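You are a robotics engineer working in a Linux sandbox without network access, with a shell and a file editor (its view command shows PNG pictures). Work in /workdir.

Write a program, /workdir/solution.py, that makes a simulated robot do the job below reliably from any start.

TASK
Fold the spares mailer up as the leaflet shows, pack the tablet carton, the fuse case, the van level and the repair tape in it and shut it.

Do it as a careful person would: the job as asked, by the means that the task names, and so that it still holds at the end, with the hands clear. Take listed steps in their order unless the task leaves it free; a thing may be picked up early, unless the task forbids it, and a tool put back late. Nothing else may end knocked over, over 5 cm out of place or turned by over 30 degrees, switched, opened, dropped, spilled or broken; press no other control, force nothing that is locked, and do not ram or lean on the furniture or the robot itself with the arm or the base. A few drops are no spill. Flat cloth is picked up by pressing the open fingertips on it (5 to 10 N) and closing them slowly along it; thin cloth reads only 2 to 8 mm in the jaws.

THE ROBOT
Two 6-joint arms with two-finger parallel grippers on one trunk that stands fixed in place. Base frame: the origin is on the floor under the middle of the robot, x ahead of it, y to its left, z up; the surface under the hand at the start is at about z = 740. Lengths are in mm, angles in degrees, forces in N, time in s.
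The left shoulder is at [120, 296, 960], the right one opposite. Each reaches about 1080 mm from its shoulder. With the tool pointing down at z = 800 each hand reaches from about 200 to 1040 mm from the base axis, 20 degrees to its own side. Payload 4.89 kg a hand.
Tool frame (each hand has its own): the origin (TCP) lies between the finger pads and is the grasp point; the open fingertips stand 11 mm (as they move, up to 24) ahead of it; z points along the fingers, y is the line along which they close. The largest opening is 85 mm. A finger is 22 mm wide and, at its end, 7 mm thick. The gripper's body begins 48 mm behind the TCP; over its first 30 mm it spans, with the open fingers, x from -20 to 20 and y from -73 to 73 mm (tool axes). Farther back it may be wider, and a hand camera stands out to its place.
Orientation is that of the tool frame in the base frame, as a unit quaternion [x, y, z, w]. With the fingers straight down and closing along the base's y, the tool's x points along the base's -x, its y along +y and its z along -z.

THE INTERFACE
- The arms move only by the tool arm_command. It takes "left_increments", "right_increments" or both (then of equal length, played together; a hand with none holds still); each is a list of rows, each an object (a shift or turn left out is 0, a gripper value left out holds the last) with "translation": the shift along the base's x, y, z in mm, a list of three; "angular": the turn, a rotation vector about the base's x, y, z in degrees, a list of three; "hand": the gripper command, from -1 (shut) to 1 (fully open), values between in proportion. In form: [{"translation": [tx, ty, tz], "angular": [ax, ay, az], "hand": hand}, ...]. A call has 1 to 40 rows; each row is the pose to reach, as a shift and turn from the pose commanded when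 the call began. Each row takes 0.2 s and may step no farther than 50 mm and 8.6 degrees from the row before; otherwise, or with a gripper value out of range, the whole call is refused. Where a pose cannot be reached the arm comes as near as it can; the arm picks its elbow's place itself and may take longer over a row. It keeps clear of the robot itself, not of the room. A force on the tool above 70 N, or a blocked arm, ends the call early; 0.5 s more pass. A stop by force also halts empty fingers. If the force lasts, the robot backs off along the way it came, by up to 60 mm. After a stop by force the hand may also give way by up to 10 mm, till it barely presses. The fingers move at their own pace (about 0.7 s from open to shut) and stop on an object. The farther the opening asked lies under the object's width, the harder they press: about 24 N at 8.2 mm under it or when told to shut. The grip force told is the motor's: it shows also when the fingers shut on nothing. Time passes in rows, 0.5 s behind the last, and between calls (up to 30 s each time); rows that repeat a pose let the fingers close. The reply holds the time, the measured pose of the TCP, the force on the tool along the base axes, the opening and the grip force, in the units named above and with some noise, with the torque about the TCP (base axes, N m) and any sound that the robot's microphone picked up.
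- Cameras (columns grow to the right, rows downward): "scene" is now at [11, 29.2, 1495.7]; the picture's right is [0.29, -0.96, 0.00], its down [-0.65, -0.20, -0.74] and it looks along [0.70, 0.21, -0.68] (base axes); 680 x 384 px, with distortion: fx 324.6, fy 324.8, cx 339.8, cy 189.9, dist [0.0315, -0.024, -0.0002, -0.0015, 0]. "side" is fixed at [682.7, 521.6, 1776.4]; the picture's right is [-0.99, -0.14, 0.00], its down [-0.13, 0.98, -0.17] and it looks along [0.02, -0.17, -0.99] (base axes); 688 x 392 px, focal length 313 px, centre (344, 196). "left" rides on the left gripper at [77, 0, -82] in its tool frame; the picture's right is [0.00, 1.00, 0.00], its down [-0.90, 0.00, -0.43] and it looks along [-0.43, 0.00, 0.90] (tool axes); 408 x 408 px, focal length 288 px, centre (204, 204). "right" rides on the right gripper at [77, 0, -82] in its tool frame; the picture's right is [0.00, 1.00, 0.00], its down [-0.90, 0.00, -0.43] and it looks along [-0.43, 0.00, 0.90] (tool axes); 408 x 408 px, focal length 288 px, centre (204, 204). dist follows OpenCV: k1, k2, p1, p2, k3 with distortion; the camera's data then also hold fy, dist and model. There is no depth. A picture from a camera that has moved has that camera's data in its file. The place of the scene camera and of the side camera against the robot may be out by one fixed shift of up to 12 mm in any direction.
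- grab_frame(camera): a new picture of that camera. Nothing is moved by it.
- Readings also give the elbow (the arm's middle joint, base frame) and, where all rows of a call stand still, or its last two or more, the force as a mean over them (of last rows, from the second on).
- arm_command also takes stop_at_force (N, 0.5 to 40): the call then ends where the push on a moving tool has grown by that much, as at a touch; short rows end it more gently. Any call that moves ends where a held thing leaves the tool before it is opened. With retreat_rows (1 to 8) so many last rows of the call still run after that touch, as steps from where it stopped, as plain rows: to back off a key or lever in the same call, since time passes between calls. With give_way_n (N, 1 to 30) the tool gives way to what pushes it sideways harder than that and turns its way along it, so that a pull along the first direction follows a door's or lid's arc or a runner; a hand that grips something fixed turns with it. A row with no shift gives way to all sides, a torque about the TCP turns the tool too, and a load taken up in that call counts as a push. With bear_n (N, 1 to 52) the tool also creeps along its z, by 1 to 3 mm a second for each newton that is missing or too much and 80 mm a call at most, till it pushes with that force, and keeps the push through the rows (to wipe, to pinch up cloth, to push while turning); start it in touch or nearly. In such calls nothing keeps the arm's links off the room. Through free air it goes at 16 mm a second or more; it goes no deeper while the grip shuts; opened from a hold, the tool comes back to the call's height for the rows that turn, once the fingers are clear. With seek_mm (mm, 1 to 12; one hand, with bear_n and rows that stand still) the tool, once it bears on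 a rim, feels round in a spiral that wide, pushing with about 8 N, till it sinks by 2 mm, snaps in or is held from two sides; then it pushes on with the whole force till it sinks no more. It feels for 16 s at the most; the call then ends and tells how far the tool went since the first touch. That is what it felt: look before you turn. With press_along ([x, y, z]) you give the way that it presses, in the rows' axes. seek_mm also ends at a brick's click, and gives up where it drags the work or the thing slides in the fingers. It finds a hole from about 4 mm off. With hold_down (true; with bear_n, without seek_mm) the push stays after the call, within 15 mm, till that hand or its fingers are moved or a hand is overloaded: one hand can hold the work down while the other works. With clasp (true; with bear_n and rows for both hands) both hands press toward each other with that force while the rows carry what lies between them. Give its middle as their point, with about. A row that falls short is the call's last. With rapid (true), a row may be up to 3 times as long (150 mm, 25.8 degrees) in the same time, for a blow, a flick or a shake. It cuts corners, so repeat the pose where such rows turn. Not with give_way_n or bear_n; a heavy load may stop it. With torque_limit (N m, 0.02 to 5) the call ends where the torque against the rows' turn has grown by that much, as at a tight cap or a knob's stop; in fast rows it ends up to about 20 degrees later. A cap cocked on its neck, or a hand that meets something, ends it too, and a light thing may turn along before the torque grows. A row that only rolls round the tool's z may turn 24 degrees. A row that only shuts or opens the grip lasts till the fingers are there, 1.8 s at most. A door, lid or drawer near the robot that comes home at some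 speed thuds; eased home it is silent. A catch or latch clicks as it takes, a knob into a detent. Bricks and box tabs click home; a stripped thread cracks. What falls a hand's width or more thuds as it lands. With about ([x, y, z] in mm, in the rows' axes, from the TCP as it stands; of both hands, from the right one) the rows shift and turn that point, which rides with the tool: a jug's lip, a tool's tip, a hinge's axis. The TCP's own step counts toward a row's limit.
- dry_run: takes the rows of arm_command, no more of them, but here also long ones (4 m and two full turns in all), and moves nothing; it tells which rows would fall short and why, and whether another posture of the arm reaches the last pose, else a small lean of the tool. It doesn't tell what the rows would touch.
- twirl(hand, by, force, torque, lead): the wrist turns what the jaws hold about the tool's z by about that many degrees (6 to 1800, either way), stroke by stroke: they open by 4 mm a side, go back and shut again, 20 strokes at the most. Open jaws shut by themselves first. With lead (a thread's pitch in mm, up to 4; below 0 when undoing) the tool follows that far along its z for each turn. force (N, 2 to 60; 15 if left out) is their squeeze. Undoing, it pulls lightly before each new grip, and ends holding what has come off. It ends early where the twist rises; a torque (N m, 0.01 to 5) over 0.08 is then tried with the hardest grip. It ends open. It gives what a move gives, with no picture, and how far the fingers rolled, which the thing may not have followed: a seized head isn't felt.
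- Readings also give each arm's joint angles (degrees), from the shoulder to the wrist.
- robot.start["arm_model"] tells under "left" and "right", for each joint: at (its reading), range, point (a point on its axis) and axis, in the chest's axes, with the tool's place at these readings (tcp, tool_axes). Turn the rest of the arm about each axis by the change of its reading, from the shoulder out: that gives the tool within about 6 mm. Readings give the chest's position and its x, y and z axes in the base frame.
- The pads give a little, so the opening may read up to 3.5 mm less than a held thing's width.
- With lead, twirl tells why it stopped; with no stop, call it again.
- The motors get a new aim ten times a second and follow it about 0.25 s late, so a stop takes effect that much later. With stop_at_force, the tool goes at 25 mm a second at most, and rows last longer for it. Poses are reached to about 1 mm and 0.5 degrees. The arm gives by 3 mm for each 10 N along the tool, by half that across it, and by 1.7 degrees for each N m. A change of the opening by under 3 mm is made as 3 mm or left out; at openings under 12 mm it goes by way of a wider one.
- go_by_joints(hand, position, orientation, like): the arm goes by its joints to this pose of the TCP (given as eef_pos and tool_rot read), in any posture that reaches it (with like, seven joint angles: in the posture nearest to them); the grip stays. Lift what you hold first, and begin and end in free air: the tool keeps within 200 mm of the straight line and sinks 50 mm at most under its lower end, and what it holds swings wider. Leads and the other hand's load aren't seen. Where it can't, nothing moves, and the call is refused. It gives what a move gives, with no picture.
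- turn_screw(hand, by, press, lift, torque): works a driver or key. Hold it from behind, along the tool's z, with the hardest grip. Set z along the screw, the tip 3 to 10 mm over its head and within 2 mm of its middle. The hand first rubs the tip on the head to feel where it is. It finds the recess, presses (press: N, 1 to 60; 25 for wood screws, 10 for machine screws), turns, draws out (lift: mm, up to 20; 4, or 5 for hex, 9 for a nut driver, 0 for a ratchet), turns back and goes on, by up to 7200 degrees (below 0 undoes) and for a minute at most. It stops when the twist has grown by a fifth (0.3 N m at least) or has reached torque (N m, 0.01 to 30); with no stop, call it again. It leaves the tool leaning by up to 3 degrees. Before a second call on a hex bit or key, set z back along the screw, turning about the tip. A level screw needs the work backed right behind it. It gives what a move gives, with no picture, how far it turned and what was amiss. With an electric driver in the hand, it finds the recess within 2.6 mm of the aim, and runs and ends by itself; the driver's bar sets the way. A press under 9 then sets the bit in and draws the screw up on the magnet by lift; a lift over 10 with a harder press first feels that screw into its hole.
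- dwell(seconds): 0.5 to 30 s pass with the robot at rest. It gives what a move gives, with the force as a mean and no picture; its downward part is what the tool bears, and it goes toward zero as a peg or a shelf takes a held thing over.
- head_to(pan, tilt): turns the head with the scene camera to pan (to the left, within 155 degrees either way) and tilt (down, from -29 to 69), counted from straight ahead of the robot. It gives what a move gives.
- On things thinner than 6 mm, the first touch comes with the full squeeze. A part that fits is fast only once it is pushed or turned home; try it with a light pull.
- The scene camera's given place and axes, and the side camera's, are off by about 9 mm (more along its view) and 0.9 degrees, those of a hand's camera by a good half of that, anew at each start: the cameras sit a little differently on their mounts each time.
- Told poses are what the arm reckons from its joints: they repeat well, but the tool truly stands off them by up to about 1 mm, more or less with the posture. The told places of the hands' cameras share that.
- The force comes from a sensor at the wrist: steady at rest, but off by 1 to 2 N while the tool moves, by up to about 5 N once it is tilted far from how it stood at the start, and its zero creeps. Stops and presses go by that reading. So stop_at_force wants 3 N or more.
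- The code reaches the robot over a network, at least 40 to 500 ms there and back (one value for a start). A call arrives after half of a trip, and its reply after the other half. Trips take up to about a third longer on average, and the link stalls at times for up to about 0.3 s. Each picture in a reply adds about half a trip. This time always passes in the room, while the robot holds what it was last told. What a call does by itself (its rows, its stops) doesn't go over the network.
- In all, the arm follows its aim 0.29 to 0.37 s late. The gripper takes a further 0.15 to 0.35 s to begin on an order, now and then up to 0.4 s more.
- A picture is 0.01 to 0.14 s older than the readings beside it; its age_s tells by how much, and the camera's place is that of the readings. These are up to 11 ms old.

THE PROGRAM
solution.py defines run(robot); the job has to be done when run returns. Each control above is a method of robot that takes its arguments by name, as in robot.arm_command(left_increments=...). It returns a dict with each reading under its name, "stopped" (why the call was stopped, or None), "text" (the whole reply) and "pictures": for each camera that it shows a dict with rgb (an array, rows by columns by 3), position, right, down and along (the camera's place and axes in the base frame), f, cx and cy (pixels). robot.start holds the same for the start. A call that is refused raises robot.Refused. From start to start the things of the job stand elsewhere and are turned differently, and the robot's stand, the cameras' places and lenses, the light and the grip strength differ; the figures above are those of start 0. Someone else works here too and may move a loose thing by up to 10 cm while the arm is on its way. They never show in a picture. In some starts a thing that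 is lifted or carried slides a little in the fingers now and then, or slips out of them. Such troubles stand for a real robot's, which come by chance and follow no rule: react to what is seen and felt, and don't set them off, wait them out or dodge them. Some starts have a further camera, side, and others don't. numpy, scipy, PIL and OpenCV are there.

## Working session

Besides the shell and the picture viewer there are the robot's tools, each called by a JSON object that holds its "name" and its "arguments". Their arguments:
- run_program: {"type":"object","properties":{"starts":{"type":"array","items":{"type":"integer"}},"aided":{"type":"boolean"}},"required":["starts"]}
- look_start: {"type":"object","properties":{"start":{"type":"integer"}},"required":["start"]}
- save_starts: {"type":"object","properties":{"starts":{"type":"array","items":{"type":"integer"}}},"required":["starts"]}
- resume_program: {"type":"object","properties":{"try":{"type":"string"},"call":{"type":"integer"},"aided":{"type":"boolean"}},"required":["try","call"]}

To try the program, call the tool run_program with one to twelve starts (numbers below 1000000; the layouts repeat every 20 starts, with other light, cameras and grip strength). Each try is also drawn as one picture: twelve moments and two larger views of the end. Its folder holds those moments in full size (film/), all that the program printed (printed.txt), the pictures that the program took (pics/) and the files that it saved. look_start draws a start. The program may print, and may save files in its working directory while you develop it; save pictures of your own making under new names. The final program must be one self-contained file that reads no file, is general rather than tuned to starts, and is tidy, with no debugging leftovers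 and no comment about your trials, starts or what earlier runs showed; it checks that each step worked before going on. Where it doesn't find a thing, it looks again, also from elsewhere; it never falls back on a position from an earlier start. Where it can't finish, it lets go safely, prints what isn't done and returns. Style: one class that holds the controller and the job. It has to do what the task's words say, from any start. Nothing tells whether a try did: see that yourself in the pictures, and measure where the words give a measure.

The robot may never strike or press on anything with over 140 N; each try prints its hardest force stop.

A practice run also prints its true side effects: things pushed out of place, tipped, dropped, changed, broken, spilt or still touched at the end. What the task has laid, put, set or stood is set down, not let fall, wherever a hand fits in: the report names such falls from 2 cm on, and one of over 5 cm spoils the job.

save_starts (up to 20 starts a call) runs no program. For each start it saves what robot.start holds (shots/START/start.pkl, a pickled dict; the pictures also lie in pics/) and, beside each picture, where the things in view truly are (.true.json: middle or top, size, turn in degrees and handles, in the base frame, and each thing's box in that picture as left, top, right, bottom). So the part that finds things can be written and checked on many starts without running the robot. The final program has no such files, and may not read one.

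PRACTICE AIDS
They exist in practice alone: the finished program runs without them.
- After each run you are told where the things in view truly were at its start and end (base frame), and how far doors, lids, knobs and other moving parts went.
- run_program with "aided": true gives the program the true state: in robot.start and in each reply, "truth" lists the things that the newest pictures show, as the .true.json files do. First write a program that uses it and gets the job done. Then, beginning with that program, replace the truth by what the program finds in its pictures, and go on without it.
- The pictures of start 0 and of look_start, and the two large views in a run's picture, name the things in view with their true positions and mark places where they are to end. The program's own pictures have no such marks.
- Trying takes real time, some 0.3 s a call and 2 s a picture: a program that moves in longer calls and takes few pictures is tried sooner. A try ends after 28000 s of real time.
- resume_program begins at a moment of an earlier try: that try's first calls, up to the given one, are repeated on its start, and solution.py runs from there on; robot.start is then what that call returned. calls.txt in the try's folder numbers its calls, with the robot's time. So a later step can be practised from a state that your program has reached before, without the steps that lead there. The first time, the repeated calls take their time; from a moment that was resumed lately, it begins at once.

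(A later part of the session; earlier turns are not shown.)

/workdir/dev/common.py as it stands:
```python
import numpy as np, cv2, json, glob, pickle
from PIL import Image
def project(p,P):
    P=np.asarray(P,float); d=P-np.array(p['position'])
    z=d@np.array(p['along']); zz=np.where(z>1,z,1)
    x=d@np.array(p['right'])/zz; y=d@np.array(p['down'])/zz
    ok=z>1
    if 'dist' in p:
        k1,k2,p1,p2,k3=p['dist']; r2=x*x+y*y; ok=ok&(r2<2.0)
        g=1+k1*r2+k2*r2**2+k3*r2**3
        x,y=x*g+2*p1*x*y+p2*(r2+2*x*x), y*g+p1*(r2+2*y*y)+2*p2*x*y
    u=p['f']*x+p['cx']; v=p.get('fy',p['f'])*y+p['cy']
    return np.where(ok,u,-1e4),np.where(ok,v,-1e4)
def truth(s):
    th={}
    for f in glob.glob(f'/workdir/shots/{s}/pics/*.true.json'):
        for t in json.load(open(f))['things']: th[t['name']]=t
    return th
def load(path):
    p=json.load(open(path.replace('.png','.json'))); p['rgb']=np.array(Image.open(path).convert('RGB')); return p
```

```bash
cd /workdir; ls; ls dev; cat dev/mk.sh; wc -l dev/*.py
```

```text
dev
pics
runs
shots
solution.py
start0
sum.py
aid.py
base.py
common.py
e1.py
e2.py
e3.py
e4.py
e5.py
fold.py
geo.py
head.py
k1.py
k2.py
mk.sh
mock.py
mont.py
motion.py
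ortho.py
pack.py
r1.py
see0.py
t1.py
tables.pkl
top.py
#!/bin/bash
cd /workdir/dev; cat head.py motion.py see0.py pack.py fold.py aid.py "$1" > ../solution.py
   45 dev/aid.py
   61 dev/base.py
   20 dev/common.py
   20 dev/e1.py
   40 dev/e2.py
   22 dev/e3.py
   33 dev/e4.py
   31 dev/e5.py
  234 dev/fold.py
  101 dev/geo.py
  132 dev/head.py
   23 dev/k1.py
   18 dev/k2.py
   87 dev/mock.py
   15 dev/mont.py
  111 dev/motion.py
   18 dev/ortho.py
   38 dev/pack.py
    6 dev/r1.py
   64 dev/see0.py
   42 dev/t1.py
   19 dev/top.py
 1180 total
```

```bash
cd /workdir/dev; cat head.py motion.py
```

```text
"""Folds a card mailer, packs four spares in it and shuts it, with two arms.

Lengths are in mm and angles in degrees.  The mailer's own frame lies on the table under the
middle of its base: x to the right, y toward the lid, z up.  `side` is +1 for its right and -1
for its left; at the place of work each hand serves its own side.
"""
import re
from collections import namedtuple

import cv2
import numpy as np
from scipy import ndimage
from scipy.spatial import cKDTree
from scipy.spatial.transform import Rotation

TABLE = 740.0
CARD = 3.0
UP = np.array([0.0, 0.0, 1.0])
HAND = {1: "right", -1: "left"}
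ARM_AXIS = {"left": np.array([60.0, 420.0]), "right": np.array([60.0, -420.0])}
OPEN, SHUT = 85.0, 0.0
FAST, BRISK, SLOW = 46.0, 24.0, 10.0

# Things to pack: length, width and height.
ITEMS = {
    "tablet carton": (78.0, 46.0, 19.0),
    "fuse case": (62.0, 44.0, 18.0),
    "van level": (56.0, 44.0, 16.0),
    "repair tape": (54.0, 54.0, 19.0),
}

# A pose of the TCP, with the opening of the jaws and the length of a row on the way there.
Pose = namedtuple("Pose", "p R gap pace", defaults=(None, FAST))


def vec(*values):
    return np.array(values, float)


def unit(v):
    return np.asarray(v, float) / np.linalg.norm(v)


def sind(angle):
    return np.sin(np.radians(angle))


def cosd(angle):
    return np.cos(np.radians(angle))


def wrap(angle, period=360.0):
    return (angle + period / 2) % period - period / 2


def bearing(v):
    return np.degrees(np.arctan2(v[1], v[0]))


def heading(angle):
    return vec(cosd(angle), sind(angle), 0)


def turn(axis, angle):
    return Rotation.from_rotvec(unit(axis) * np.radians(angle)).as_matrix()


def axes(z, x):
    """The tool orientation with this z axis and an x axis as near as can be to `x`."""
    z = unit(z)
    x = unit(np.asarray(x, float) - z * np.dot(x, z))
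    return np.column_stack([x, np.cross(z, x), z])


def finger_length(gap):
    """How far the fingertips stand ahead of the TCP at this opening."""
    return 24.3 - 13.3 * (gap / OPEN) ** 2.1


def shifted(pose, by, **changes):
    return pose._replace(p=pose.p + by, **changes)


def swung(pose, pivot, axis, angle, **changes):
    rotation = turn(axis, angle)
    return pose._replace(p=pivot + rotation @ (pose.p - pivot), R=rotation @ pose.R, **changes)


def die_cut():
    """The blank's panels: parent, a point on the hinge, the outward direction and the outline."""
    def both(half):
        return half + [(-x, y) for x, y in reversed(half)]

    panels = {
        "base": (None, (0, 0), (0, 0), both([(98.2, -56.5), (98.2, 56.5)])),
        "front": ("base", (0, -56.5), (0, -1), both([(95, -56.5), (95, -114.5)])),
        "back": ("base", (0, 56.5), (0, 1), both([(95, 56.5), (95, 114.8)])),
        "lid": ("back", (0, 114.8), (0, 1), both([(87, 114.8), (87, 224.2)])),
        "tuck": ("lid", (0, 224.2), (0, 1), both([(84, 224.2), (84, 255), (78, 270), (64, 276)])),
    }
    ear = [(95, 59.5), (145, 59.5), (145, 100), (122, 113), (95, 113)]
    wing = [(87, 118), (103, 123), (118, 138), (135, 166), (135, 206), (87, 218)]
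    for side, hand in HAND.items():
        for name, parent, outline in (
            ("front ear", "front", [(x, -y) for x, y in ear]),
            ("back ear", "back", ear),
            ("outer wall", "base", [(98.2, -58), (156.3, -58), (156.3, 58), (98.2, 58)]),
            ("wall top", hand + " outer wall", [(156.3, -55), (163.1, -55), (163.1, 55), (156.3, 55)]),
            ("inner wall", hand + " wall top", [(163.1, -54), (220, -52), (220, 52), (163.1, 54)]),
            ("wing", "lid", wing),
        ):
            panels[f"{hand} {name}"] = (parent, (side * outline[0][0], 0), (side, 0),
                                        [(side * x, y) for x, y in outline])
    return panels


PANELS = die_cut()
BLANK = np.array([(*(a + (b - a) * t), 0) for *_, outline in PANELS.values()
                  for a, b in zip(np.array(outline), np.roll(outline, -1, 0)) for t in (0, 0.33, 0.67)])


class MailerJob:
    def __init__(self, robot):
        self.robot = robot
        self.readings = robot.start
        self.aim = {}
        for hand in HAND.values():
            self.aim[hand] = Pose(*self.measured(hand), min(OPEN, self.opening(hand)))
        self.origin, self.yaw = None, None
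        self.angles = dict.fromkeys(PANELS, 0.0)
        self.items = {}

    # ------------------------------------------------------------------ moving the arms

    def measured(self, hand):
        return (np.array(self.readings[hand + "_eef_pos"], float),
                Rotation.from_quat(self.readings[hand + "_tool_rot"]).as_matrix())

    def opening(self, hand):
        return self.readings[hand + "_grip_width"]

    def force(self, hand):
        return np.array(self.readings[hand + "_wrist_force"], float)

    def rows(self, hand, path):
        """Cuts a path into rows that the arm accepts."""
        last, rows = self.aim[hand], []
        for pose in path:
            spin = Rotation.from_matrix(pose.R @ last.R.T).as_rotvec()
            roll = abs(spin @ last.R[:, 2]) > 0.9999 * np.linalg.norm(spin)
            still = np.linalg.norm(pose.p - last.p) < 0.01
            most = 22.0 if roll and still and pose.pace == FAST else min(8.3, pose.pace / 2.5)
            count = max(np.linalg.norm(pose.p - last.p) / pose.pace, np.degrees(np.linalg.norm(spin)) / most)
            count = max(1, int(np.ceil(count - 1e-6)))
            gap = last.gap if pose.gap is None else pose.gap
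            for t in np.arange(1, count + 1) / count:
                rows.append(Pose(last.p + (pose.p - last.p) * t,
                                 Rotation.from_rotvec(spin * t).as_matrix() @ last.R, gap))
            last = rows[-1]
        return rows

    def increments(self, hand, rows):
        start = self.aim[hand]
        return [{"translation": (row.p - start.p).round(3).tolist(),
                 "angular": Rotation.from_matrix(row.R @ start.R.T).as_rotvec(degrees=True).round(4).tolist(),
                 "hand": float(np.clip(2 * row.gap / OPEN - 1, -1, 1))} for row in rows]

    def move(self, paths, **options):
        """Plays one path for each hand named, together.  Returns why they were stopped, if so."""
        todo = {hand: self.rows(hand, path) for hand, path in paths.items()}
        while any(todo.values()):
            count = min(40, max(map(len, todo.values())))
            batch = {hand: (rows + rows[-1:] * 40)[:count] for hand, rows in todo.items() if rows}
            self.readings = self.robot.arm_command(
                **{hand + "_increments": self.increments(hand, rows) for hand, rows in batch.items()}, **options)
            stop = self.readings["stopped"]
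            for hand, rows in batch.items():
                self.aim[hand] = rows[-1]
                todo[hand] = todo[hand][count:]
            if stop:
                row = re.search(r"row (\d+)", stop)
                row = min(int(row.group(1)), count) if row else count
                for hand, rows in batch.items():
                    self.aim[hand] = Pose(*self.measured(hand), rows[row - 1].gap)
                if "left the tool" not in stop:
                    return stop
                todo = {hand: self.rows(hand, rows[row - 1:] + todo[hand]) for hand, rows in batch.items()}
            elif "bear_n" in options:
                for hand in batch:
                    self.aim[hand] = Pose(*self.measured(hand), self.aim[hand].gap)
        return None

    def go(self, hand, *path, **options):
        return self.move({hand: path}, **options)

    def jaws(self, hand, gap):
        self.go(hand, self.aim[hand]._replace(gap=gap))

    def raised(self, hand, height, **changes):
        """The hand's present aim, moved straight up until it is this high over the table."""
        pose = self.aim[hand]
        return shifted(pose, UP * max(0.0, TABLE + height - pose.p[2]), **{"pace": FAST, **changes})

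    def touch_down(self, hand, depth, force=4.0):
        """Lowers the hand by at most `depth` until it meets something.  Tells whether it did."""
        return bool(self.go(hand, shifted(self.aim[hand], -UP * depth, pace=4.0), stop_at_force=force))

    def press(self, hand, force):
        """Bears down with a hand that is all but in touch, and keeps that up."""
        for _ in range(3):
            self.go(hand, *[self.aim[hand]] * 3, bear_n=force, hold_down=True, press_along=[0, 0, -1])
            if self.force(hand)[2] > 0.6 * force:
                return
        raise RuntimeError("the mailer could not be held down")

    # ------------------------------------------------------------------ poses on the mailer

    def world(self, *point):
        return self.origin + turn(UP, self.yaw) @ vec(*point)

    def along(self, *direction):
        return turn(UP, self.yaw) @ vec(*direction)

    def tip(self, point, z, x, gap=SHUT, pace=FAST):
        """The pose that has the shut fingertips at a point of the mailer's frame."""
        rotation = turn(UP, self.yaw) @ axes(z, x)
        return Pose(self.world(*point) - rotation[:, 2] * finger_length(SHUT), rotation, gap, pace)

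    def leaning(self, side, point, lean, gap=SHUT, pace=FAST, x=(0, -1, 0)):
        """As `tip`, with the hand leaning out toward its own side."""
        return self.tip(point, (-side * sind(lean), 0, -cosd(lean)), x, gap, pace)

    def lookout(self, side, gap=SHUT):
        """Where a hand waits, clear of the mailer and with its camera on it."""
        return self.leaning(side, (side * 110, -60, 195), 20, gap)

    def hold_down(self, side, x, y, lean):
        """The way down to a spot where the shut fingers can press the card on the table."""
        spot = vec(side * x, y, CARD + 5)
        return [self.leaning(side, spot + (side * 50, 0, 110), lean),
                self.leaning(side, spot + (0, 0, 25), lean),
                self.leaning(side, spot + (0, 0, 2), lean, pace=SLOW)]
```

```bash
cd /workdir/dev; cat see0.py pack.py fold.py
```

```text
    # ------------------------------------------------------------------ seeing

    def picture(self, camera):
        return self.robot.grab_frame(camera=camera)["pictures"][camera]

    @staticmethod
    def project(shot, points):
        """Where points show in a picture: columns, rows and depths."""
        view = (points - np.array(shot["position"])) @ np.array([shot["right"], shot["down"], shot["along"]]).T
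        depth = view[..., 2]
        x, y = (np.clip(view[..., i] / np.maximum(depth, 1), -1.5, 1.5) for i in (0, 1))
        k1, k2, p1, p2, k3 = shot.get("dist", (0,) * 5)
        r2 = x * x + y * y
        gain = 1 + r2 * (k1 + r2 * (k2 + r2 * k3))
        x, y = (x * gain + 2 * p1 * x * y + p2 * (r2 + 2 * x * x), y * gain + p1 * (r2 + 2 * y * y) + 2 * p2 * x * y)
        return shot["f"] * x + shot["cx"] - 0.5, shot.get("fy", shot["f"]) * y + shot["cy"] - 0.5, depth

    def plan_view(self, shot, xs, ys, height=0.0):
        """A picture laid out on a level grid: its points, their colours and which are in view."""
        x, y = np.meshgrid(xs, ys, indexing="ij")
        points = np.dstack([x, y, np.full(x.shape, TABLE + height)])
        u, v, depth = self.project(shot, points)
        rows, columns = shot["rgb"].shape[:2]
        colours = cv2.remap(shot["rgb"], u.astype("f4"), v.astype("f4"), cv2.INTER_LINEAR).astype("f4")
        return points, colours, (u > 1) & (v > 1) & (u < columns - 2) & (v < rows - 2) & (depth > 1)

    def find_table(self, shot):
        """Finds the table's near corner, the way its front edge runs and what stands on it."""
        points, colours, seen = self.plan_view(shot, np.arange(100, 1400, 4.0), np.arange(-800, 900, 4.0))
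        colours = cv2.GaussianBlur(colours, (0, 0), 1) + 4
        centre = vec(680, 0, TABLE)
        middle = seen & (np.linalg.norm(points - centre, axis=2) < 200)
        warmth = np.log(colours[..., 0] / colours[..., 2])
        wood = seen & (warmth > 0.62 * np.median(warmth[middle])) & (colours[..., 0] > 0.3 * np.median(colours[middle, 0]))
        labels, _ = ndimage.label(ndimage.binary_opening(wood, iterations=2))
        top = ndimage.binary_fill_holes(labels == np.bincount(labels[middle & (labels > 0)]).argmax())
        hull = cv2.fillPoly(np.zeros(top.shape, "u1"), [cv2.convexHull(np.argwhere(top)[:, ::-1].astype("i4"))], 1)
        rim = (top & ~ndimage.binary_erosion(top) & ndimage.binary_erosion(seen, iterations=3)
               & ~ndimage.binary_erosion(hull, iterations=25))

        def sides(angle):
            found = []
            for outward in (heading(angle + 90), heading(angle + 180), heading(angle - 90)):
                offsets = (points[rim] - centre) @ outward
                votes = ndimage.gaussian_filter1d(np.histogram(offsets, 500, (0, 1000))[0].astype(float), 2)
                found.append((votes.max() ** 2, 2 * votes.argmax() + 1))
            return np.array(found).T

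        angle = max(np.arange(-30, 90, 0.5), key=lambda a: sides(a)[0].sum())
        front, end, back = sides(angle)[1]
        self.edge, self.inward, self.depth = heading(angle), heading(angle - 90), front + back
        self.corner = centre - self.inward * front - self.edge * end
        on_table = self.inside_table(points.reshape(-1, 3)).reshape(top.shape) > 25
        standing = ndimage.binary_opening(on_table & seen & ~top, iterations=2)
        self.fixtures = cKDTree(np.vstack([points[standing & ~ndimage.binary_erosion(standing)][:, :2], (3000, 0)]))

    def survey(self):
        down = axes(-UP, (-1, 0, 0))
        self.move({"left": [Pose(vec(430, 620, 1030), down, OPEN)], "right": [Pose(vec(480, -450, 1030), down, OPEN)]})
        self.readings = self.robot.head_to(pan=8, tilt=47)
        shot = self.picture("scene")
        self.find_table(shot)
        self.workplace = self.choose_workplace()

    # ------------------------------------------------------------------ handling the things

    def grasp_pose(self, name, hand, centre, yaw):
        """Straight down over a thing, closing across it, with the camera toward the arm's foot."""
        home = bearing(ARM_AXIS[hand] - centre[:2])
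        azimuth = home if name == "repair tape" else home + wrap(yaw - home, 180)
        width = ITEMS[name][1]
        return Pose(vec(*centre[:2], TABLE + 4 + finger_length(width)), axes(-UP, heading(azimuth)), width + 28)

    def pick(self, name, hand):
        self.go(hand, self.raised(hand, 150), self.overlook(self.items[name][0], 150, bearing(ARM_AXIS[hand] - self.items[name][0][:2])))
        self.find_item(name, hand)
        grasp = self.grasp_pose(name, hand, *self.items[name])
        self.go(hand, shifted(grasp, UP * 70), shifted(grasp, UP * 30), grasp._replace(pace=SLOW))
        self.jaws(hand, ITEMS[name][1] - 9)
        self.note("picked " + name)

    def park(self, name):
        """Sets a thing down where the blank will not pass."""
        facing = turn(UP, -90)
        busy = cKDTree(np.vstack([self.workplace + np.vstack([BLANK, [(x, 0, 0) for x in (270, 320, 370)]]) @ facing.T]
                                 + [p + BLANK @ turn(UP, a).T
                                    for p, a in self.route(vec(0, 0, 0), self.workplace, -90.0)])[:, :2])
        places = [vec(x, y, TABLE) for x in range(300, 900, 20) for y in range(-500, 0, 20)]
        places = [p for p in places if 330 < np.linalg.norm(p[:2] - ARM_AXIS["right"]) < 800
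                  and self.inside_table(p)[0] > 60 and self.fixtures.query(p[:2])[0] > 110]
        place = max(places, key=lambda p: min(busy.query(p[:2])[0], 110) + min(self.clearance(p, name), 80)
                    - 0.05 * np.linalg.norm(p - self.workplace))
        self.pick(name, "right")
        held = self.aim["right"]
        azimuth = bearing(ARM_AXIS["right"] - place[:2])
        there = Pose(vec(*place[:2], held.p[2] + 0.5), axes(-UP, heading(azimuth)), pace=SLOW)
        self.go("right", shifted(held, UP * 20, pace=SLOW), shifted(held, UP * 70),
                shifted(there, UP * 70, pace=FAST), shifted(there, UP * 20, pace=FAST), there)
        self.jaws("right", ITEMS[name][1] + 25)
        self.go("right", self.raised("right", 120))
        self.items[name] = (place, azimuth)

    # ------------------------------------------------------------------ bringing the blank into reach

    def inside_table(self, points):
        """How far points lie inside the table's outline."""
        local = (np.atleast_2d(points)[:, :2] - self.corner[:2]) @ np.array([self.edge[:2], self.inward[:2]]).T
        return np.minimum(local.min(1), self.depth - local[:, 1])

    def clearance(self, points, but=None):
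        """The least distance from points to the leaflet and to the things that lie about."""
        points = np.atleast_2d(points)[:, :2]
        gaps = [self.fixtures.query(points)[0].min()]
        for name, (centre, _) in self.items.items():
            if name != but:
                reach = np.hypot(*ITEMS[name][:2]) / 2
                gaps.append(np.linalg.norm(points - centre[:2], axis=1).min() - reach)
        return min(gaps)

    def choose_workplace(self):
        """A place that both hands reach, with table under the mailer and room from the leaflet."""
        facing = turn(UP, -90)
        borne = np.array([(x, y, 0) for x, y in ((98, -57), (-98, -57), (140, -15), (-140, -15))]) @ facing.T
        swept = np.vstack([BLANK, [(x, y, 0) for x in (250, 320) for y in (-40, 40)]]) @ facing.T

        def cost(place):
            return (np.linalg.norm((place - vec(520, 0, TABLE)) * (1.5, 1, 1))
                    + 5 * max(0, 40 - self.inside_table(place + borne).min())
                    + 5 * max(0, 50 - self.fixtures.query((place + swept)[:, :2])[0].min()))

        return min((vec(x, y, TABLE) for x in range(440, 601, 10) for y in range(-100, 121, 10)), key=cost)

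    def route(self, grip, origin, yaw):
        """Places for the blank, held at `grip`, on the clearest of a few ways to a new place."""
        start, end = self.world(*grip), origin + turn(UP, yaw) @ grip
        swing = wrap(yaw - self.yaw)
        t = np.linspace(0, 1, 13)[1:]
        ways = [[(start + (end - start) * a - self.inward * bow * np.sin(np.pi * a), self.yaw + swing * b)
                 for a, b in zip(t ** (1 / lag), t ** lag)] for bow in (0, 25) for lag in (1, 1.4, 0.7, 2, 0.5)]

        def room(way):
            return min(40, min(self.clearance(p + (BLANK - grip) @ turn(UP, a).T) for p, a in way))

        return max(ways, key=room)

    def carry(self, hand, grip, origin, yaw, lift):
        """Draws the blank over the table by the part that the hand holds."""
        held, start = self.aim[hand], self.world(*grip)
        path = [shifted(held, UP * lift, pace=SLOW)]
        for point, angle in self.route(grip, origin, yaw):
            path.append(shifted(swung(held, start, UP, angle - self.yaw), point - start + UP * lift, pace=35.0))
        self.origin, self.yaw = origin, yaw
        self.go(hand, *path, path[-1])

    def slide_out(self, hinge):
        """Slides the blank until this point of a crease lies just beyond the table's edge."""
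        for _ in range(5):
            excess = (self.world(*hinge) - self.corner) @ self.inward + 10
            if -25 < excess < 12:
                return
            spot = Pose(self.world(0, 30, CARD + finger_length(SHUT)), axes(-UP, (-1, 0, 0)), SHUT)
            self.go("left", shifted(spot, UP * 90), shifted(spot, UP * 25), shifted(spot, UP * 5, pace=SLOW))
            self.touch_down("left", 14)
            end = shifted(self.aim["left"], -self.inward * 1.1 * excess, pace=SLOW)
            self.go("left", self.aim["left"], end, end, bear_n=8, press_along=[0, 0, -1])
            self.origin = self.origin - self.inward * excess
            self.go("left", shifted(self.aim["left"], UP * 15, pace=SLOW), self.overlook(self.world(0, 20, 0)))
            self.locate("left")
        raise RuntimeError("the blank would not slide to the table's edge")

    def overlook(self, point, height=250.0, azimuth=180.0, gap=OPEN):
        """A pose with the tool straight down and the hand's camera on a point of the table."""
        out = heading(azimuth)
        return Pose(point + UP * height + out * (0.477 * (height + 82) - 77), axes(-UP, out), gap)

    def flap_pose(self, hinge, out, angle, gap, back=0.0, pace=FAST):
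        """The pose of a hand that pinches a flap from its free edge, the flap raised by `angle`."""
        radial = vec(*out) * cosd(angle) + UP * sind(angle)
        return self.tip(vec(*hinge) + radial * (24 + back), -radial, np.cross(UP, out), gap, pace)

    def pinch_overhang(self, hinge, out):
        """Takes hold of a flap that stands out over the table's edge."""
        clear = self.flap_pose(hinge, out, 30, OPEN, back=70)
        self.go("left", shifted(clear, UP * 130), clear, clear, self.flap_pose(hinge, out, 30, OPEN, pace=15.0))
        self.jaws("left", SHUT)

    def raise_front_wall(self):
        hinge, out = vec(-35, -56.5, 2), (0, -1, 0)
        self.slide_out(hinge)
        self.pinch_overhang(hinge, out)
        arc = [self.flap_pose(hinge + UP * 2, out, angle, SHUT) for angle in np.linspace(38, 141, 14)]
        self.go("left", *arc, *arc[-1:] * 18,
                *[self.flap_pose(hinge + UP * 2, out, angle, SHUT) for angle in np.linspace(133, 90, 7)])
        self.angles["front"] = 90.0
        self.note("front folded")
        self.carry("left", hinge, self.workplace, -90.0, 12)

    # ------------------------------------------------------------------ folding

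    def behind_tuck(self, side, angle, away=0.0, pace=FAST):
        """The fingertips behind the tuck flap's side, with back wall and lid raised by `angle`."""
        radial, under = vec(0, cosd(angle), sind(angle)), vec(0, sind(angle), -cosd(angle))
        point = vec(side * (66 + away), 56.5, 1.5) + 184 * radial + (26 - 11 * sind(min(angle, 90))) * under
        return self.leaning(side, point, 55, pace=pace, x=(-side, 0, 0))

    def raise_back_wall(self):
        """The left hand, which holds the front wall, tips the blank so the right can get under it."""
        hinge = vec(-35, -56.5, 2)
        down = self.flap_pose(hinge, (0, -1, 0), 90, SHUT, pace=SLOW)
        tipped = swung(shifted(down, UP * 10), self.world(-220, 0, 0), self.along(0, -1, 0), 15, pace=BRISK)
        under = self.behind_tuck(1, 11.5, pace=SLOW)
        beside = self.behind_tuck(1, 11.5, away=55)
        self.move({"left": [tipped], "right": [shifted(beside, UP * 130), shifted(beside, UP * 25),
                                               beside._replace(pace=SLOW), beside]})
        self.note("tipped", "right")
        self.go("right", under, self.behind_tuck(1, 14, pace=SLOW))
        self.note("under", "right")
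        self.go("left", down._replace(pace=BRISK), down, down._replace(gap=36.0), down._replace(gap=36.0),
                shifted(down, UP * 70, gap=36.0, pace=BRISK), *self.hold_down(-1, 45, -20, 35))
        self.press("left", 20)
        self.note("held", "right")
        arc = [self.behind_tuck(1, angle) for angle in np.linspace(18, 102, 13)]
        self.go("right", *arc, arc[-1], *[self.behind_tuck(1, angle) for angle in np.linspace(90, 35, 6)],
                self.behind_tuck(1, 35, away=90), self.leaning(1, (240, 120, 200), 40, x=(-1, -1, 0)), self.lookout(1))
        self.angles.update(back=52.0, front=84.0)
        self.locate("right")
        self.move({"right": self.hold_down(1, 135, -15, 45),
                   "left": [self.raised("left", 45, pace=SLOW), self.leaning(-1, (-100, -20, 130), 35),
                            self.leaning(-1, (-240, 120, 200), 40, x=(1, -1, 0)), self.behind_tuck(-1, 25, away=90)]})
        self.press("right", 25)
        arc = [self.behind_tuck(-1, angle) for angle in np.linspace(25, 144, 16)]
        self.go("left", arc[0]._replace(pace=BRISK), *arc, *arc[-1:] * 14)
        self.note("back pressed", "right")
        self.go("left", *[self.behind_tuck(-1, angle) for angle in np.linspace(134, 62, 8)],
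                self.behind_tuck(-1, 62, away=110), self.leaning(-1, (-240, 20, 200), 35, x=(1, -1, 0)), self.lookout(-1))
        self.angles["back"] = 80.0
        self.locate("left")

    def ear_path(self, side, end):
        """Sweeps the front (`end` -1) or back (+1) ear well past square, so that it stays in."""
        def at(angle, height=14.0, pace=BRISK):
            x = 95 + 35 * cosd(angle) + 6.5 * sind(max(angle, 0))
            y = 56.5 - 35 * sind(angle) + 12.5 * cosd(angle)
            return self.leaning(side, (side * x, end * y, height), 45, pace=pace)

        start = self.leaning(side, (side * 130, end * 92, 14), 45, pace=BRISK)
        outside = shifted(start, self.along(side * 45, 0, 30), pace=FAST)
        sweep = [at(angle) for angle in np.linspace(0, 156, 11)]
        return [shifted(outside, UP * 60), outside, start, start, *sweep, *sweep[-1:] * 8,
                self.leaning(side, (side * 80, 0, 14), 45, pace=BRISK),
                self.leaning(side, (side * 150, 0, 25), 45, pace=BRISK),
                self.leaning(side, (side * 180, 0, 90), 45)]

    def fold_ears(self, side):
        hand = HAND[side]
        self.go(hand, self.leaning(side, (side * 190, 0, 130), 45), *self.ear_path(side, 1))
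        self.note("back ear", hand)
        self.go(hand, *self.ear_path(side, -1), self.lookout(side))
        self.angles.update({hand + " front ear": 82.0, hand + " back ear": 82.0})
        self.locate(hand)

    def pinch_front_wall(self):
        def at(height, gap, pace=FAST):
            return self.leaning(-1, (-35 - 0.47 * (height - 22), -57.5, height), 25, gap, pace, x=(-1, 0, 0))

        self.go("left", at(120, 44.0), at(70, 44.0), at(22, 44.0, SLOW))
        self.jaws("left", SHUT)
        self.angles["front"] = 90.0

    def side_wall_path(self, side):
        """Raises a side flap from below, rolls its inner wall over and squeezes the two together."""
        path = []
        for angle in np.linspace(22, 90, 10):
            clear = np.interp(angle, (20, 45, 90), (21, 15, 9.5))
            x, z = vec(98.2, 1.5) + 102 * vec(cosd(angle), sind(angle)) + clear * vec(sind(angle), -cosd(angle))
            path.append(self.leaning(side, (side * x, 0, z), np.interp(angle, (50, 90), (45, 30)), pace=BRISK))
        for bend in np.linspace(12, 180, 15):
            lean = np.interp(bend, (0, 50, 110, 165), (30, 18, 13, 0))
            finger = (vec(97.2, 59.6) + 6.8 * vec(-sind(bend / 2), cosd(bend / 2))
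                      + 37 * vec(-sind(bend), cosd(bend))
                      + np.interp(bend, (0, 40, 130, 180), (10, 4, 4, 5)) * vec(cosd(bend), sind(bend)))
            behind = np.interp(bend, (0, 30, 90, 130, 180), (100, 114, 112, 103, 100))
            gap = np.clip((behind - finger[0]) / cosd(lean) - 3, 0, OPEN)
            x, z = (finger + (gap / 2 + 3) * vec(cosd(lean), -sind(lean))
                    - (finger_length(SHUT) - finger_length(gap)) * vec(sind(lean), cosd(lean)))
            path += [self.leaning(side, (side * x, 0, z), lean, gap, SLOW)]
        return path + [self.leaning(side, (side * 94.8, 0, 17), 0, 10.0, SLOW)]

    def roll_side_wall(self, side):
        """The other hand, which grips a wall, tips the mailer so this one gets under the flap."""
        hand, other = HAND[side], HAND[-side]
        level = self.aim[other]._replace(pace=SLOW)
        foot, angle = (220, 6.0) if side > 0 else (99, 8.3)
        tipped = swung(level, self.world(-side * foot, 0, 0), self.along(0, -side, 0), angle)
        beside = self.leaning(side, (side * 245, 0, 11), 45, pace=SLOW)
        self.move({other: [tipped], hand: [shifted(beside, UP * 110, pace=FAST), shifted(beside, UP * 25, pace=FAST),
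                                           beside, beside]})
        self.note("tipped", hand)
        self.go(hand, self.leaning(side, (side * 205, 0, 11), 45, pace=SLOW),
                self.leaning(side, (side * 202, 0, 18), 45, pace=SLOW))
        self.go(other, shifted(level, -UP * 1.5))
        self.note("under", hand, other)
        path = self.side_wall_path(side)
        for a, b in ((0, 10), (10, 14), (14, 18), (18, 22), (22, 30)):
            self.go(hand, *path[a:b])
            self.note(f"side {b}", other)
        self.jaws(hand, SHUT)
        self.angles.update({f"{hand} {part}": 90.0 for part in
                            ("outer wall", "wall top", "inner wall", "front ear", "back ear")})
        self.note("squeezed", other)

    def let_go(self, side, gap):
        hand = HAND[side]
        loose = self.aim[hand]._replace(gap=gap)
        self.jaws(hand, gap)
        self.go(hand, shifted(loose, -loose.R[:, 2] * 70, pace=BRISK), self.lookout(side, gap))

    def fold(self):
        self.raise_front_wall()
        self.note("carried")
        self.raise_back_wall()
        self.fold_ears(-1)
        self.pinch_front_wall()
        self.note("front pinched")
        self.go("right", self.raised("right", 45, pace=SLOW))
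        self.fold_ears(1)
        self.roll_side_wall(1)
        self.let_go(-1, 36.0)
        self.locate("left")
        self.roll_side_wall(-1)
        self.let_go(1, 36.0)
        self.let_go(-1, 36.0)
        self.angles["back"] = 90.0
        self.locate("right")
        self.locate("left")
```

```bash
cd /workdir/dev; cat aid.py r1.py mock.py
```

```text
NAMES={'front wall':'front','back wall':'back','tuck flap':'tuck','left lid wing':'left wing','right lid wing':'right wing'}
class Spy:
    def __init__(s,robot):
        s._r=robot; s.start=robot.start; s.Refused=robot.Refused; s.tr={}; s.n=0; s.fresh={}; s.take(robot.start); s.log=[]
    def take(s,o):
        s.fresh={}
        for t in o.get('truth',[]) or []:
            n=t['name'].replace('spares mailer ',''); n=NAMES.get(n,n); s.tr[n]=t; s.fresh[n]=t
    def __getattr__(s,name):
        f=getattr(s._r,name)
        def call(**kw):
            o=f(**kw); s.take(o); s.n+=1
            if o.get('stopped'): print('   STOP',s.n,o['stopped'][:90])
            for l in o.get('text','').split('\n'):
                if any(w in l for w in ('short','sound','click','thud','heard')): print('   TEXT',s.n,l[:200])
            return o
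        return call
def short(n): return ''.join(w[0] for w in n.split()) if ' ' in n else n
class Aided(MailerJob):
    def __init__(s,robot):
        super().__init__(Spy(robot)); s.shots=[]
    def picture(s,camera):
        shot=super().picture(camera)
        import pickle
        s.shots.append(dict(n=s.robot.n,camera=camera,shot=shot,truth=dict(s.robot.fresh),alltruth=dict(s.robot.tr),origin=s.origin,yaw=s.yaw,angles=dict(s.angles),items=dict(s.items),readings={k:v for k,v in s.readings.items() if k not in('pictures','truth')}))
        if not getattr(s.robot._r,'mock',0): pickle.dump(s.shots[-1],open(f'shot_{s.robot.n:03d}_{camera}.pkl','wb'))
        return shot
    def note(s,tag,*cams):
        for c in cams: s.picture(c)
        m=s.robot.tr['spares mailer']; r=s.readings
        err='' if s.origin is None else 'off %s %.0f'%((turn(UP,-s.yaw)@(vec(*m['centre'])-s.origin)).round(0),wrap(m['yaw']-s.yaw))
        print(f"{s.robot.n} t{r['t']:.0f} {tag}: {err} tilt {m['tilt']}",' '.join(f"{short(k)}={t['now']:.0f}" for k,t in s.robot.fresh.items() if 'now' in t and abs(t['now'])>1),'| L',s.force('left').round(0),s.opening('left'),'R',s.force('right').round(0),s.opening('right'))
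    def locate(s,hand):
        s.note('locate',hand); s.settruth()
    def settruth(s):
        m=s.robot.tr['spares mailer']; s.origin=vec(*m['centre'][:2],TABLE); s.yaw=m['yaw']
    def find_item(s,name,hand):
        s.picture(hand); t=s.robot.tr[name]; s.items[name]=(vec(*t['centre'][:2],TABLE),t['yaw'])
    def survey(s):
        super().survey(); s.settruth()
        for n in ITEMS:
            t=s.robot.tr[n]; s.items[n]=(vec(*t['centre'][:2],TABLE),t['yaw'])
        print('table',s.corner,bearing(s.edge),s.depth,'work',s.workplace)
np.set_printoptions(suppress=True,precision=1)
def run(robot):
    j=Aided(robot); j.survey()
    j.park('van level'); j.park('repair tape')
    j.go('right',j.raised('right',200),Pose(j.workplace+vec(60,-260,230),axes(-UP,(-1,0,0)),SHUT))
    j.go('left',j.overlook(j.world(0,40,0))); j.locate('left')
    j.fold()
import sys,pickle,importlib.util,numpy as np,glob,os
sys.path.insert(0,'/workdir/dev')
from geo import Arm,gripper,pdist,Rot,A,rz,unit
from common import truth
OLD={'front ear':'fe','back ear':'be','outer wall':'out','wall top':'top','inner wall':'in','wing':'wing'}
def old(n):
    w=n.split(' ',1); return OLD[w[1]]+w[0][0].upper() if len(w)>1 else n
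def segd(a,b,c,d):
    t=np.linspace(0,1,12)[:,None]; P=a+(b-a)*t; Q=c+(d-c)*t; return np.linalg.norm(P[:,None]-Q,axis=2).min()
class Mock:
    mock=1
    class Refused(Exception): pass
    def __init__(s,n,verbose=1):
        s.start=pickle.load(open(f'/workdir/shots/{n}/start.pkl','rb')); s.T=truth(n); s.start['truth']=list(s.T.values()); s.v=verbose
        s.arm={h:Arm(h,s.start) for h in('left','right')}; s.q={h:a.q0.copy() for h,a in s.arm.items()}
        s.cmd={h:a.fk(a.q0)[:2] for h,a in s.arm.items()}; s.g={h:85. for h in s.arm}; s.t=0; s.job=None; s.n=0; s.F={h:0 for h in s.arm}; s.bad=[]
    def state(s,stopped=None):
        o={'t':s.t,'stopped':stopped,'text':'','pictures':{}}; j=s.job
        for h in s.arm:
            p,R=s.cmd[h]; o[h+'_eef_pos']=list(p); o[h+'_tool_rot']=list(Rot.from_matrix(R).as_quat()); o[h+'_grip_width']=round(max(s.g[h],2.5),1); o[h+'_wrist_force']=[0,0,s.F[h]]; o[h+'_grasp_force']=20
            q=s.q[h]; o[h+'_joint angles']=[q[0],q[1],0,*q[2:]]
        if j is not None and j.origin is not None:
            s.T['spares mailer']=dict(s.T['spares mailer'],centre=list(j.origin),yaw=j.yaw)
            for n,(c,y) in j.items.items(): s.T[n]=dict(s.T[n],centre=list(c),yaw=y)
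        o['truth']=[t for t in s.T.values() if 'now' not in t]
        return o
    def arm_command(s,left_increments=None,right_increments=None,**kw):
        s.n+=1; inc={h:r for h,r in(('left',left_increments),('right',right_increments)) if r}; N=len(next(iter(inc.values()))); assert N<=40 and all(len(r)==N for r in inc.values())
        base=dict(s.cmd); msg={}; touch={}; stop=None
        f=sys._getframe(); names=[]
        while f:
            if f.f_code.co_filename.endswith('solution.py') and f.f_code.co_name not in('call','move','go','run','jaws'): names.append(f'{f.f_code.co_name}:{f.f_lineno}')
            f=f.f_back
        if 'stop_at_force' in kw: N=max(1,N//2); stop=f'stopped in row {N}: touch'
        def worst(k,v,i):
            if k not in msg or v<msg[k][0]: msg[k]=(round(float(v),1),i)
        for i in range(N):
            for h,r in inc.items():
                p=base[h][0]+r[i]['translation']; R=Rot.from_rotvec(r[i]['angular'],degrees=True).as_matrix()@base[h][1]
                dp=np.linalg.norm(p-s.cmd[h][0]); rv=Rot.from_matrix(R@s.cmd[h][1].T).as_rotvec(degrees=True); da=np.linalg.norm(rv)
                assert dp<=50 and (da<=8.6 or (da<=24 and dp<.1 and abs(rv@R[:,2])>.999*da)),(dp,da,names)
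                q,e=s.arm[h].ik(p,R,s.q[h]); dq=abs(q-s.q[h]).max(); s.q[h]=q; s.cmd[h]=(p,R); s.g[h]=(r[i]['hand']+1)*42.5; s.F[h]=kw.get('bear_n',0)
                if e>1: worst(h+' IK',-e,i)
                if dq>25: worst(h+' jump',-dq,i)
                m=np.minimum(q-s.arm[h].lim[:,0],s.arm[h].lim[:,1]-q)
                if m.min()<6: worst(f'{h} limit{m.argmin()}',m.min(),i)
                if abs(np.sin(np.radians(q[4])))<.25: worst(h+' sing',abs(np.sin(np.radians(q[4])))*57,i)
                H=gripper(s.g[h])@R.T+p; j=s.job
                if j is not None and hasattr(j,'corner'):
                    low=H[H[:,2]<746]
                    if len(low):
                        low=low[j.inside_table(low)>-10]
                        if len(low) and low[:,2].min()<742: worst(h+' table',low[:,2].min()-740,i)
                    if s.v>1 and j.origin is not None:
                        L=(H-j.origin)@rz(j.yaw); L=L[(L[:,2]<235)&(abs(L[:,0])<235)&(L[:,1]>-130)&(L[:,1]<290)]
                        if len(L):
                            for k,d in pdist(L,{old(k):v for k,v in j.angles.items()}).items():
                                if d<4: touch.setdefault(h[0]+':'+k,[]).append(i)
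            C={h:s.arm[h].capsules(s.q[h]) for h in s.arm}
            d=min(segd(a,b,c,e)-r1-r2 for a,b,r1 in C['left'][2:] for c,e,r2 in C['right'][2:])
            if d<25: worst('arms',d,i)
            if np.linalg.norm(s.cmd['left'][0]-s.cmd['right'][0])<320:
                from scipy.spatial import cKDTree
                Hs=[gripper(s.g[h])[::5]@s.cmd[h][1].T+s.cmd[h][0] for h in s.arm]; d=cKDTree(Hs[0]).query(Hs[1],distance_upper_bound=30)[0].min()
                if d<25: worst('hands',d,i)
            for h in s.arm:
                for a,b,r in C[h][2:5]:
                    z=min(a[2],b[2])-r-740
                    if z<30: worst(h+' wristlow',z,i)
                    if min(a[0],b[0])-r<170 and min(abs(a[1]),abs(b[1]))<250: worst(h+' trunk',min(a[0],b[0])-r,i)
        s.t+=N*.2+.9
        if msg: s.bad.append((names[:2],msg))
        if s.v and (msg or touch): print('      call',s.n,N,names[:2],msg,{k:(v[0],v[-1]) for k,v in touch.items()})
        return s.state(stop)
    def grab_frame(s,camera):
        s.t+=.4; o=s.state(); return {'pictures':{camera:s.start['pictures'][camera]},'truth':o['truth'],'text':''}
    def head_to(s,**k): s.t+=1.5; return s.state()
    def dwell(s,seconds): s.t+=seconds+.4; return s.state()
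def load():
    sp=importlib.util.spec_from_file_location('solution','/workdir/solution.py'); m=importlib.util.module_from_spec(sp); sp.loader.exec_module(m); return m
if __name__=='__main__':
    m=load(); v=int(sys.argv[1]); init=m.Aided.__init__
    def hook(j,robot): init(j,robot); robot.job=j
    m.Aided.__init__=hook
    if v<3: m.Aided.note=lambda *a,**k:None
    for n in sys.argv[2:]:
        r=Mock(int(n),v); print('== start',n); m.run(r); print('calls',r.n,'t',round(r.t))
```

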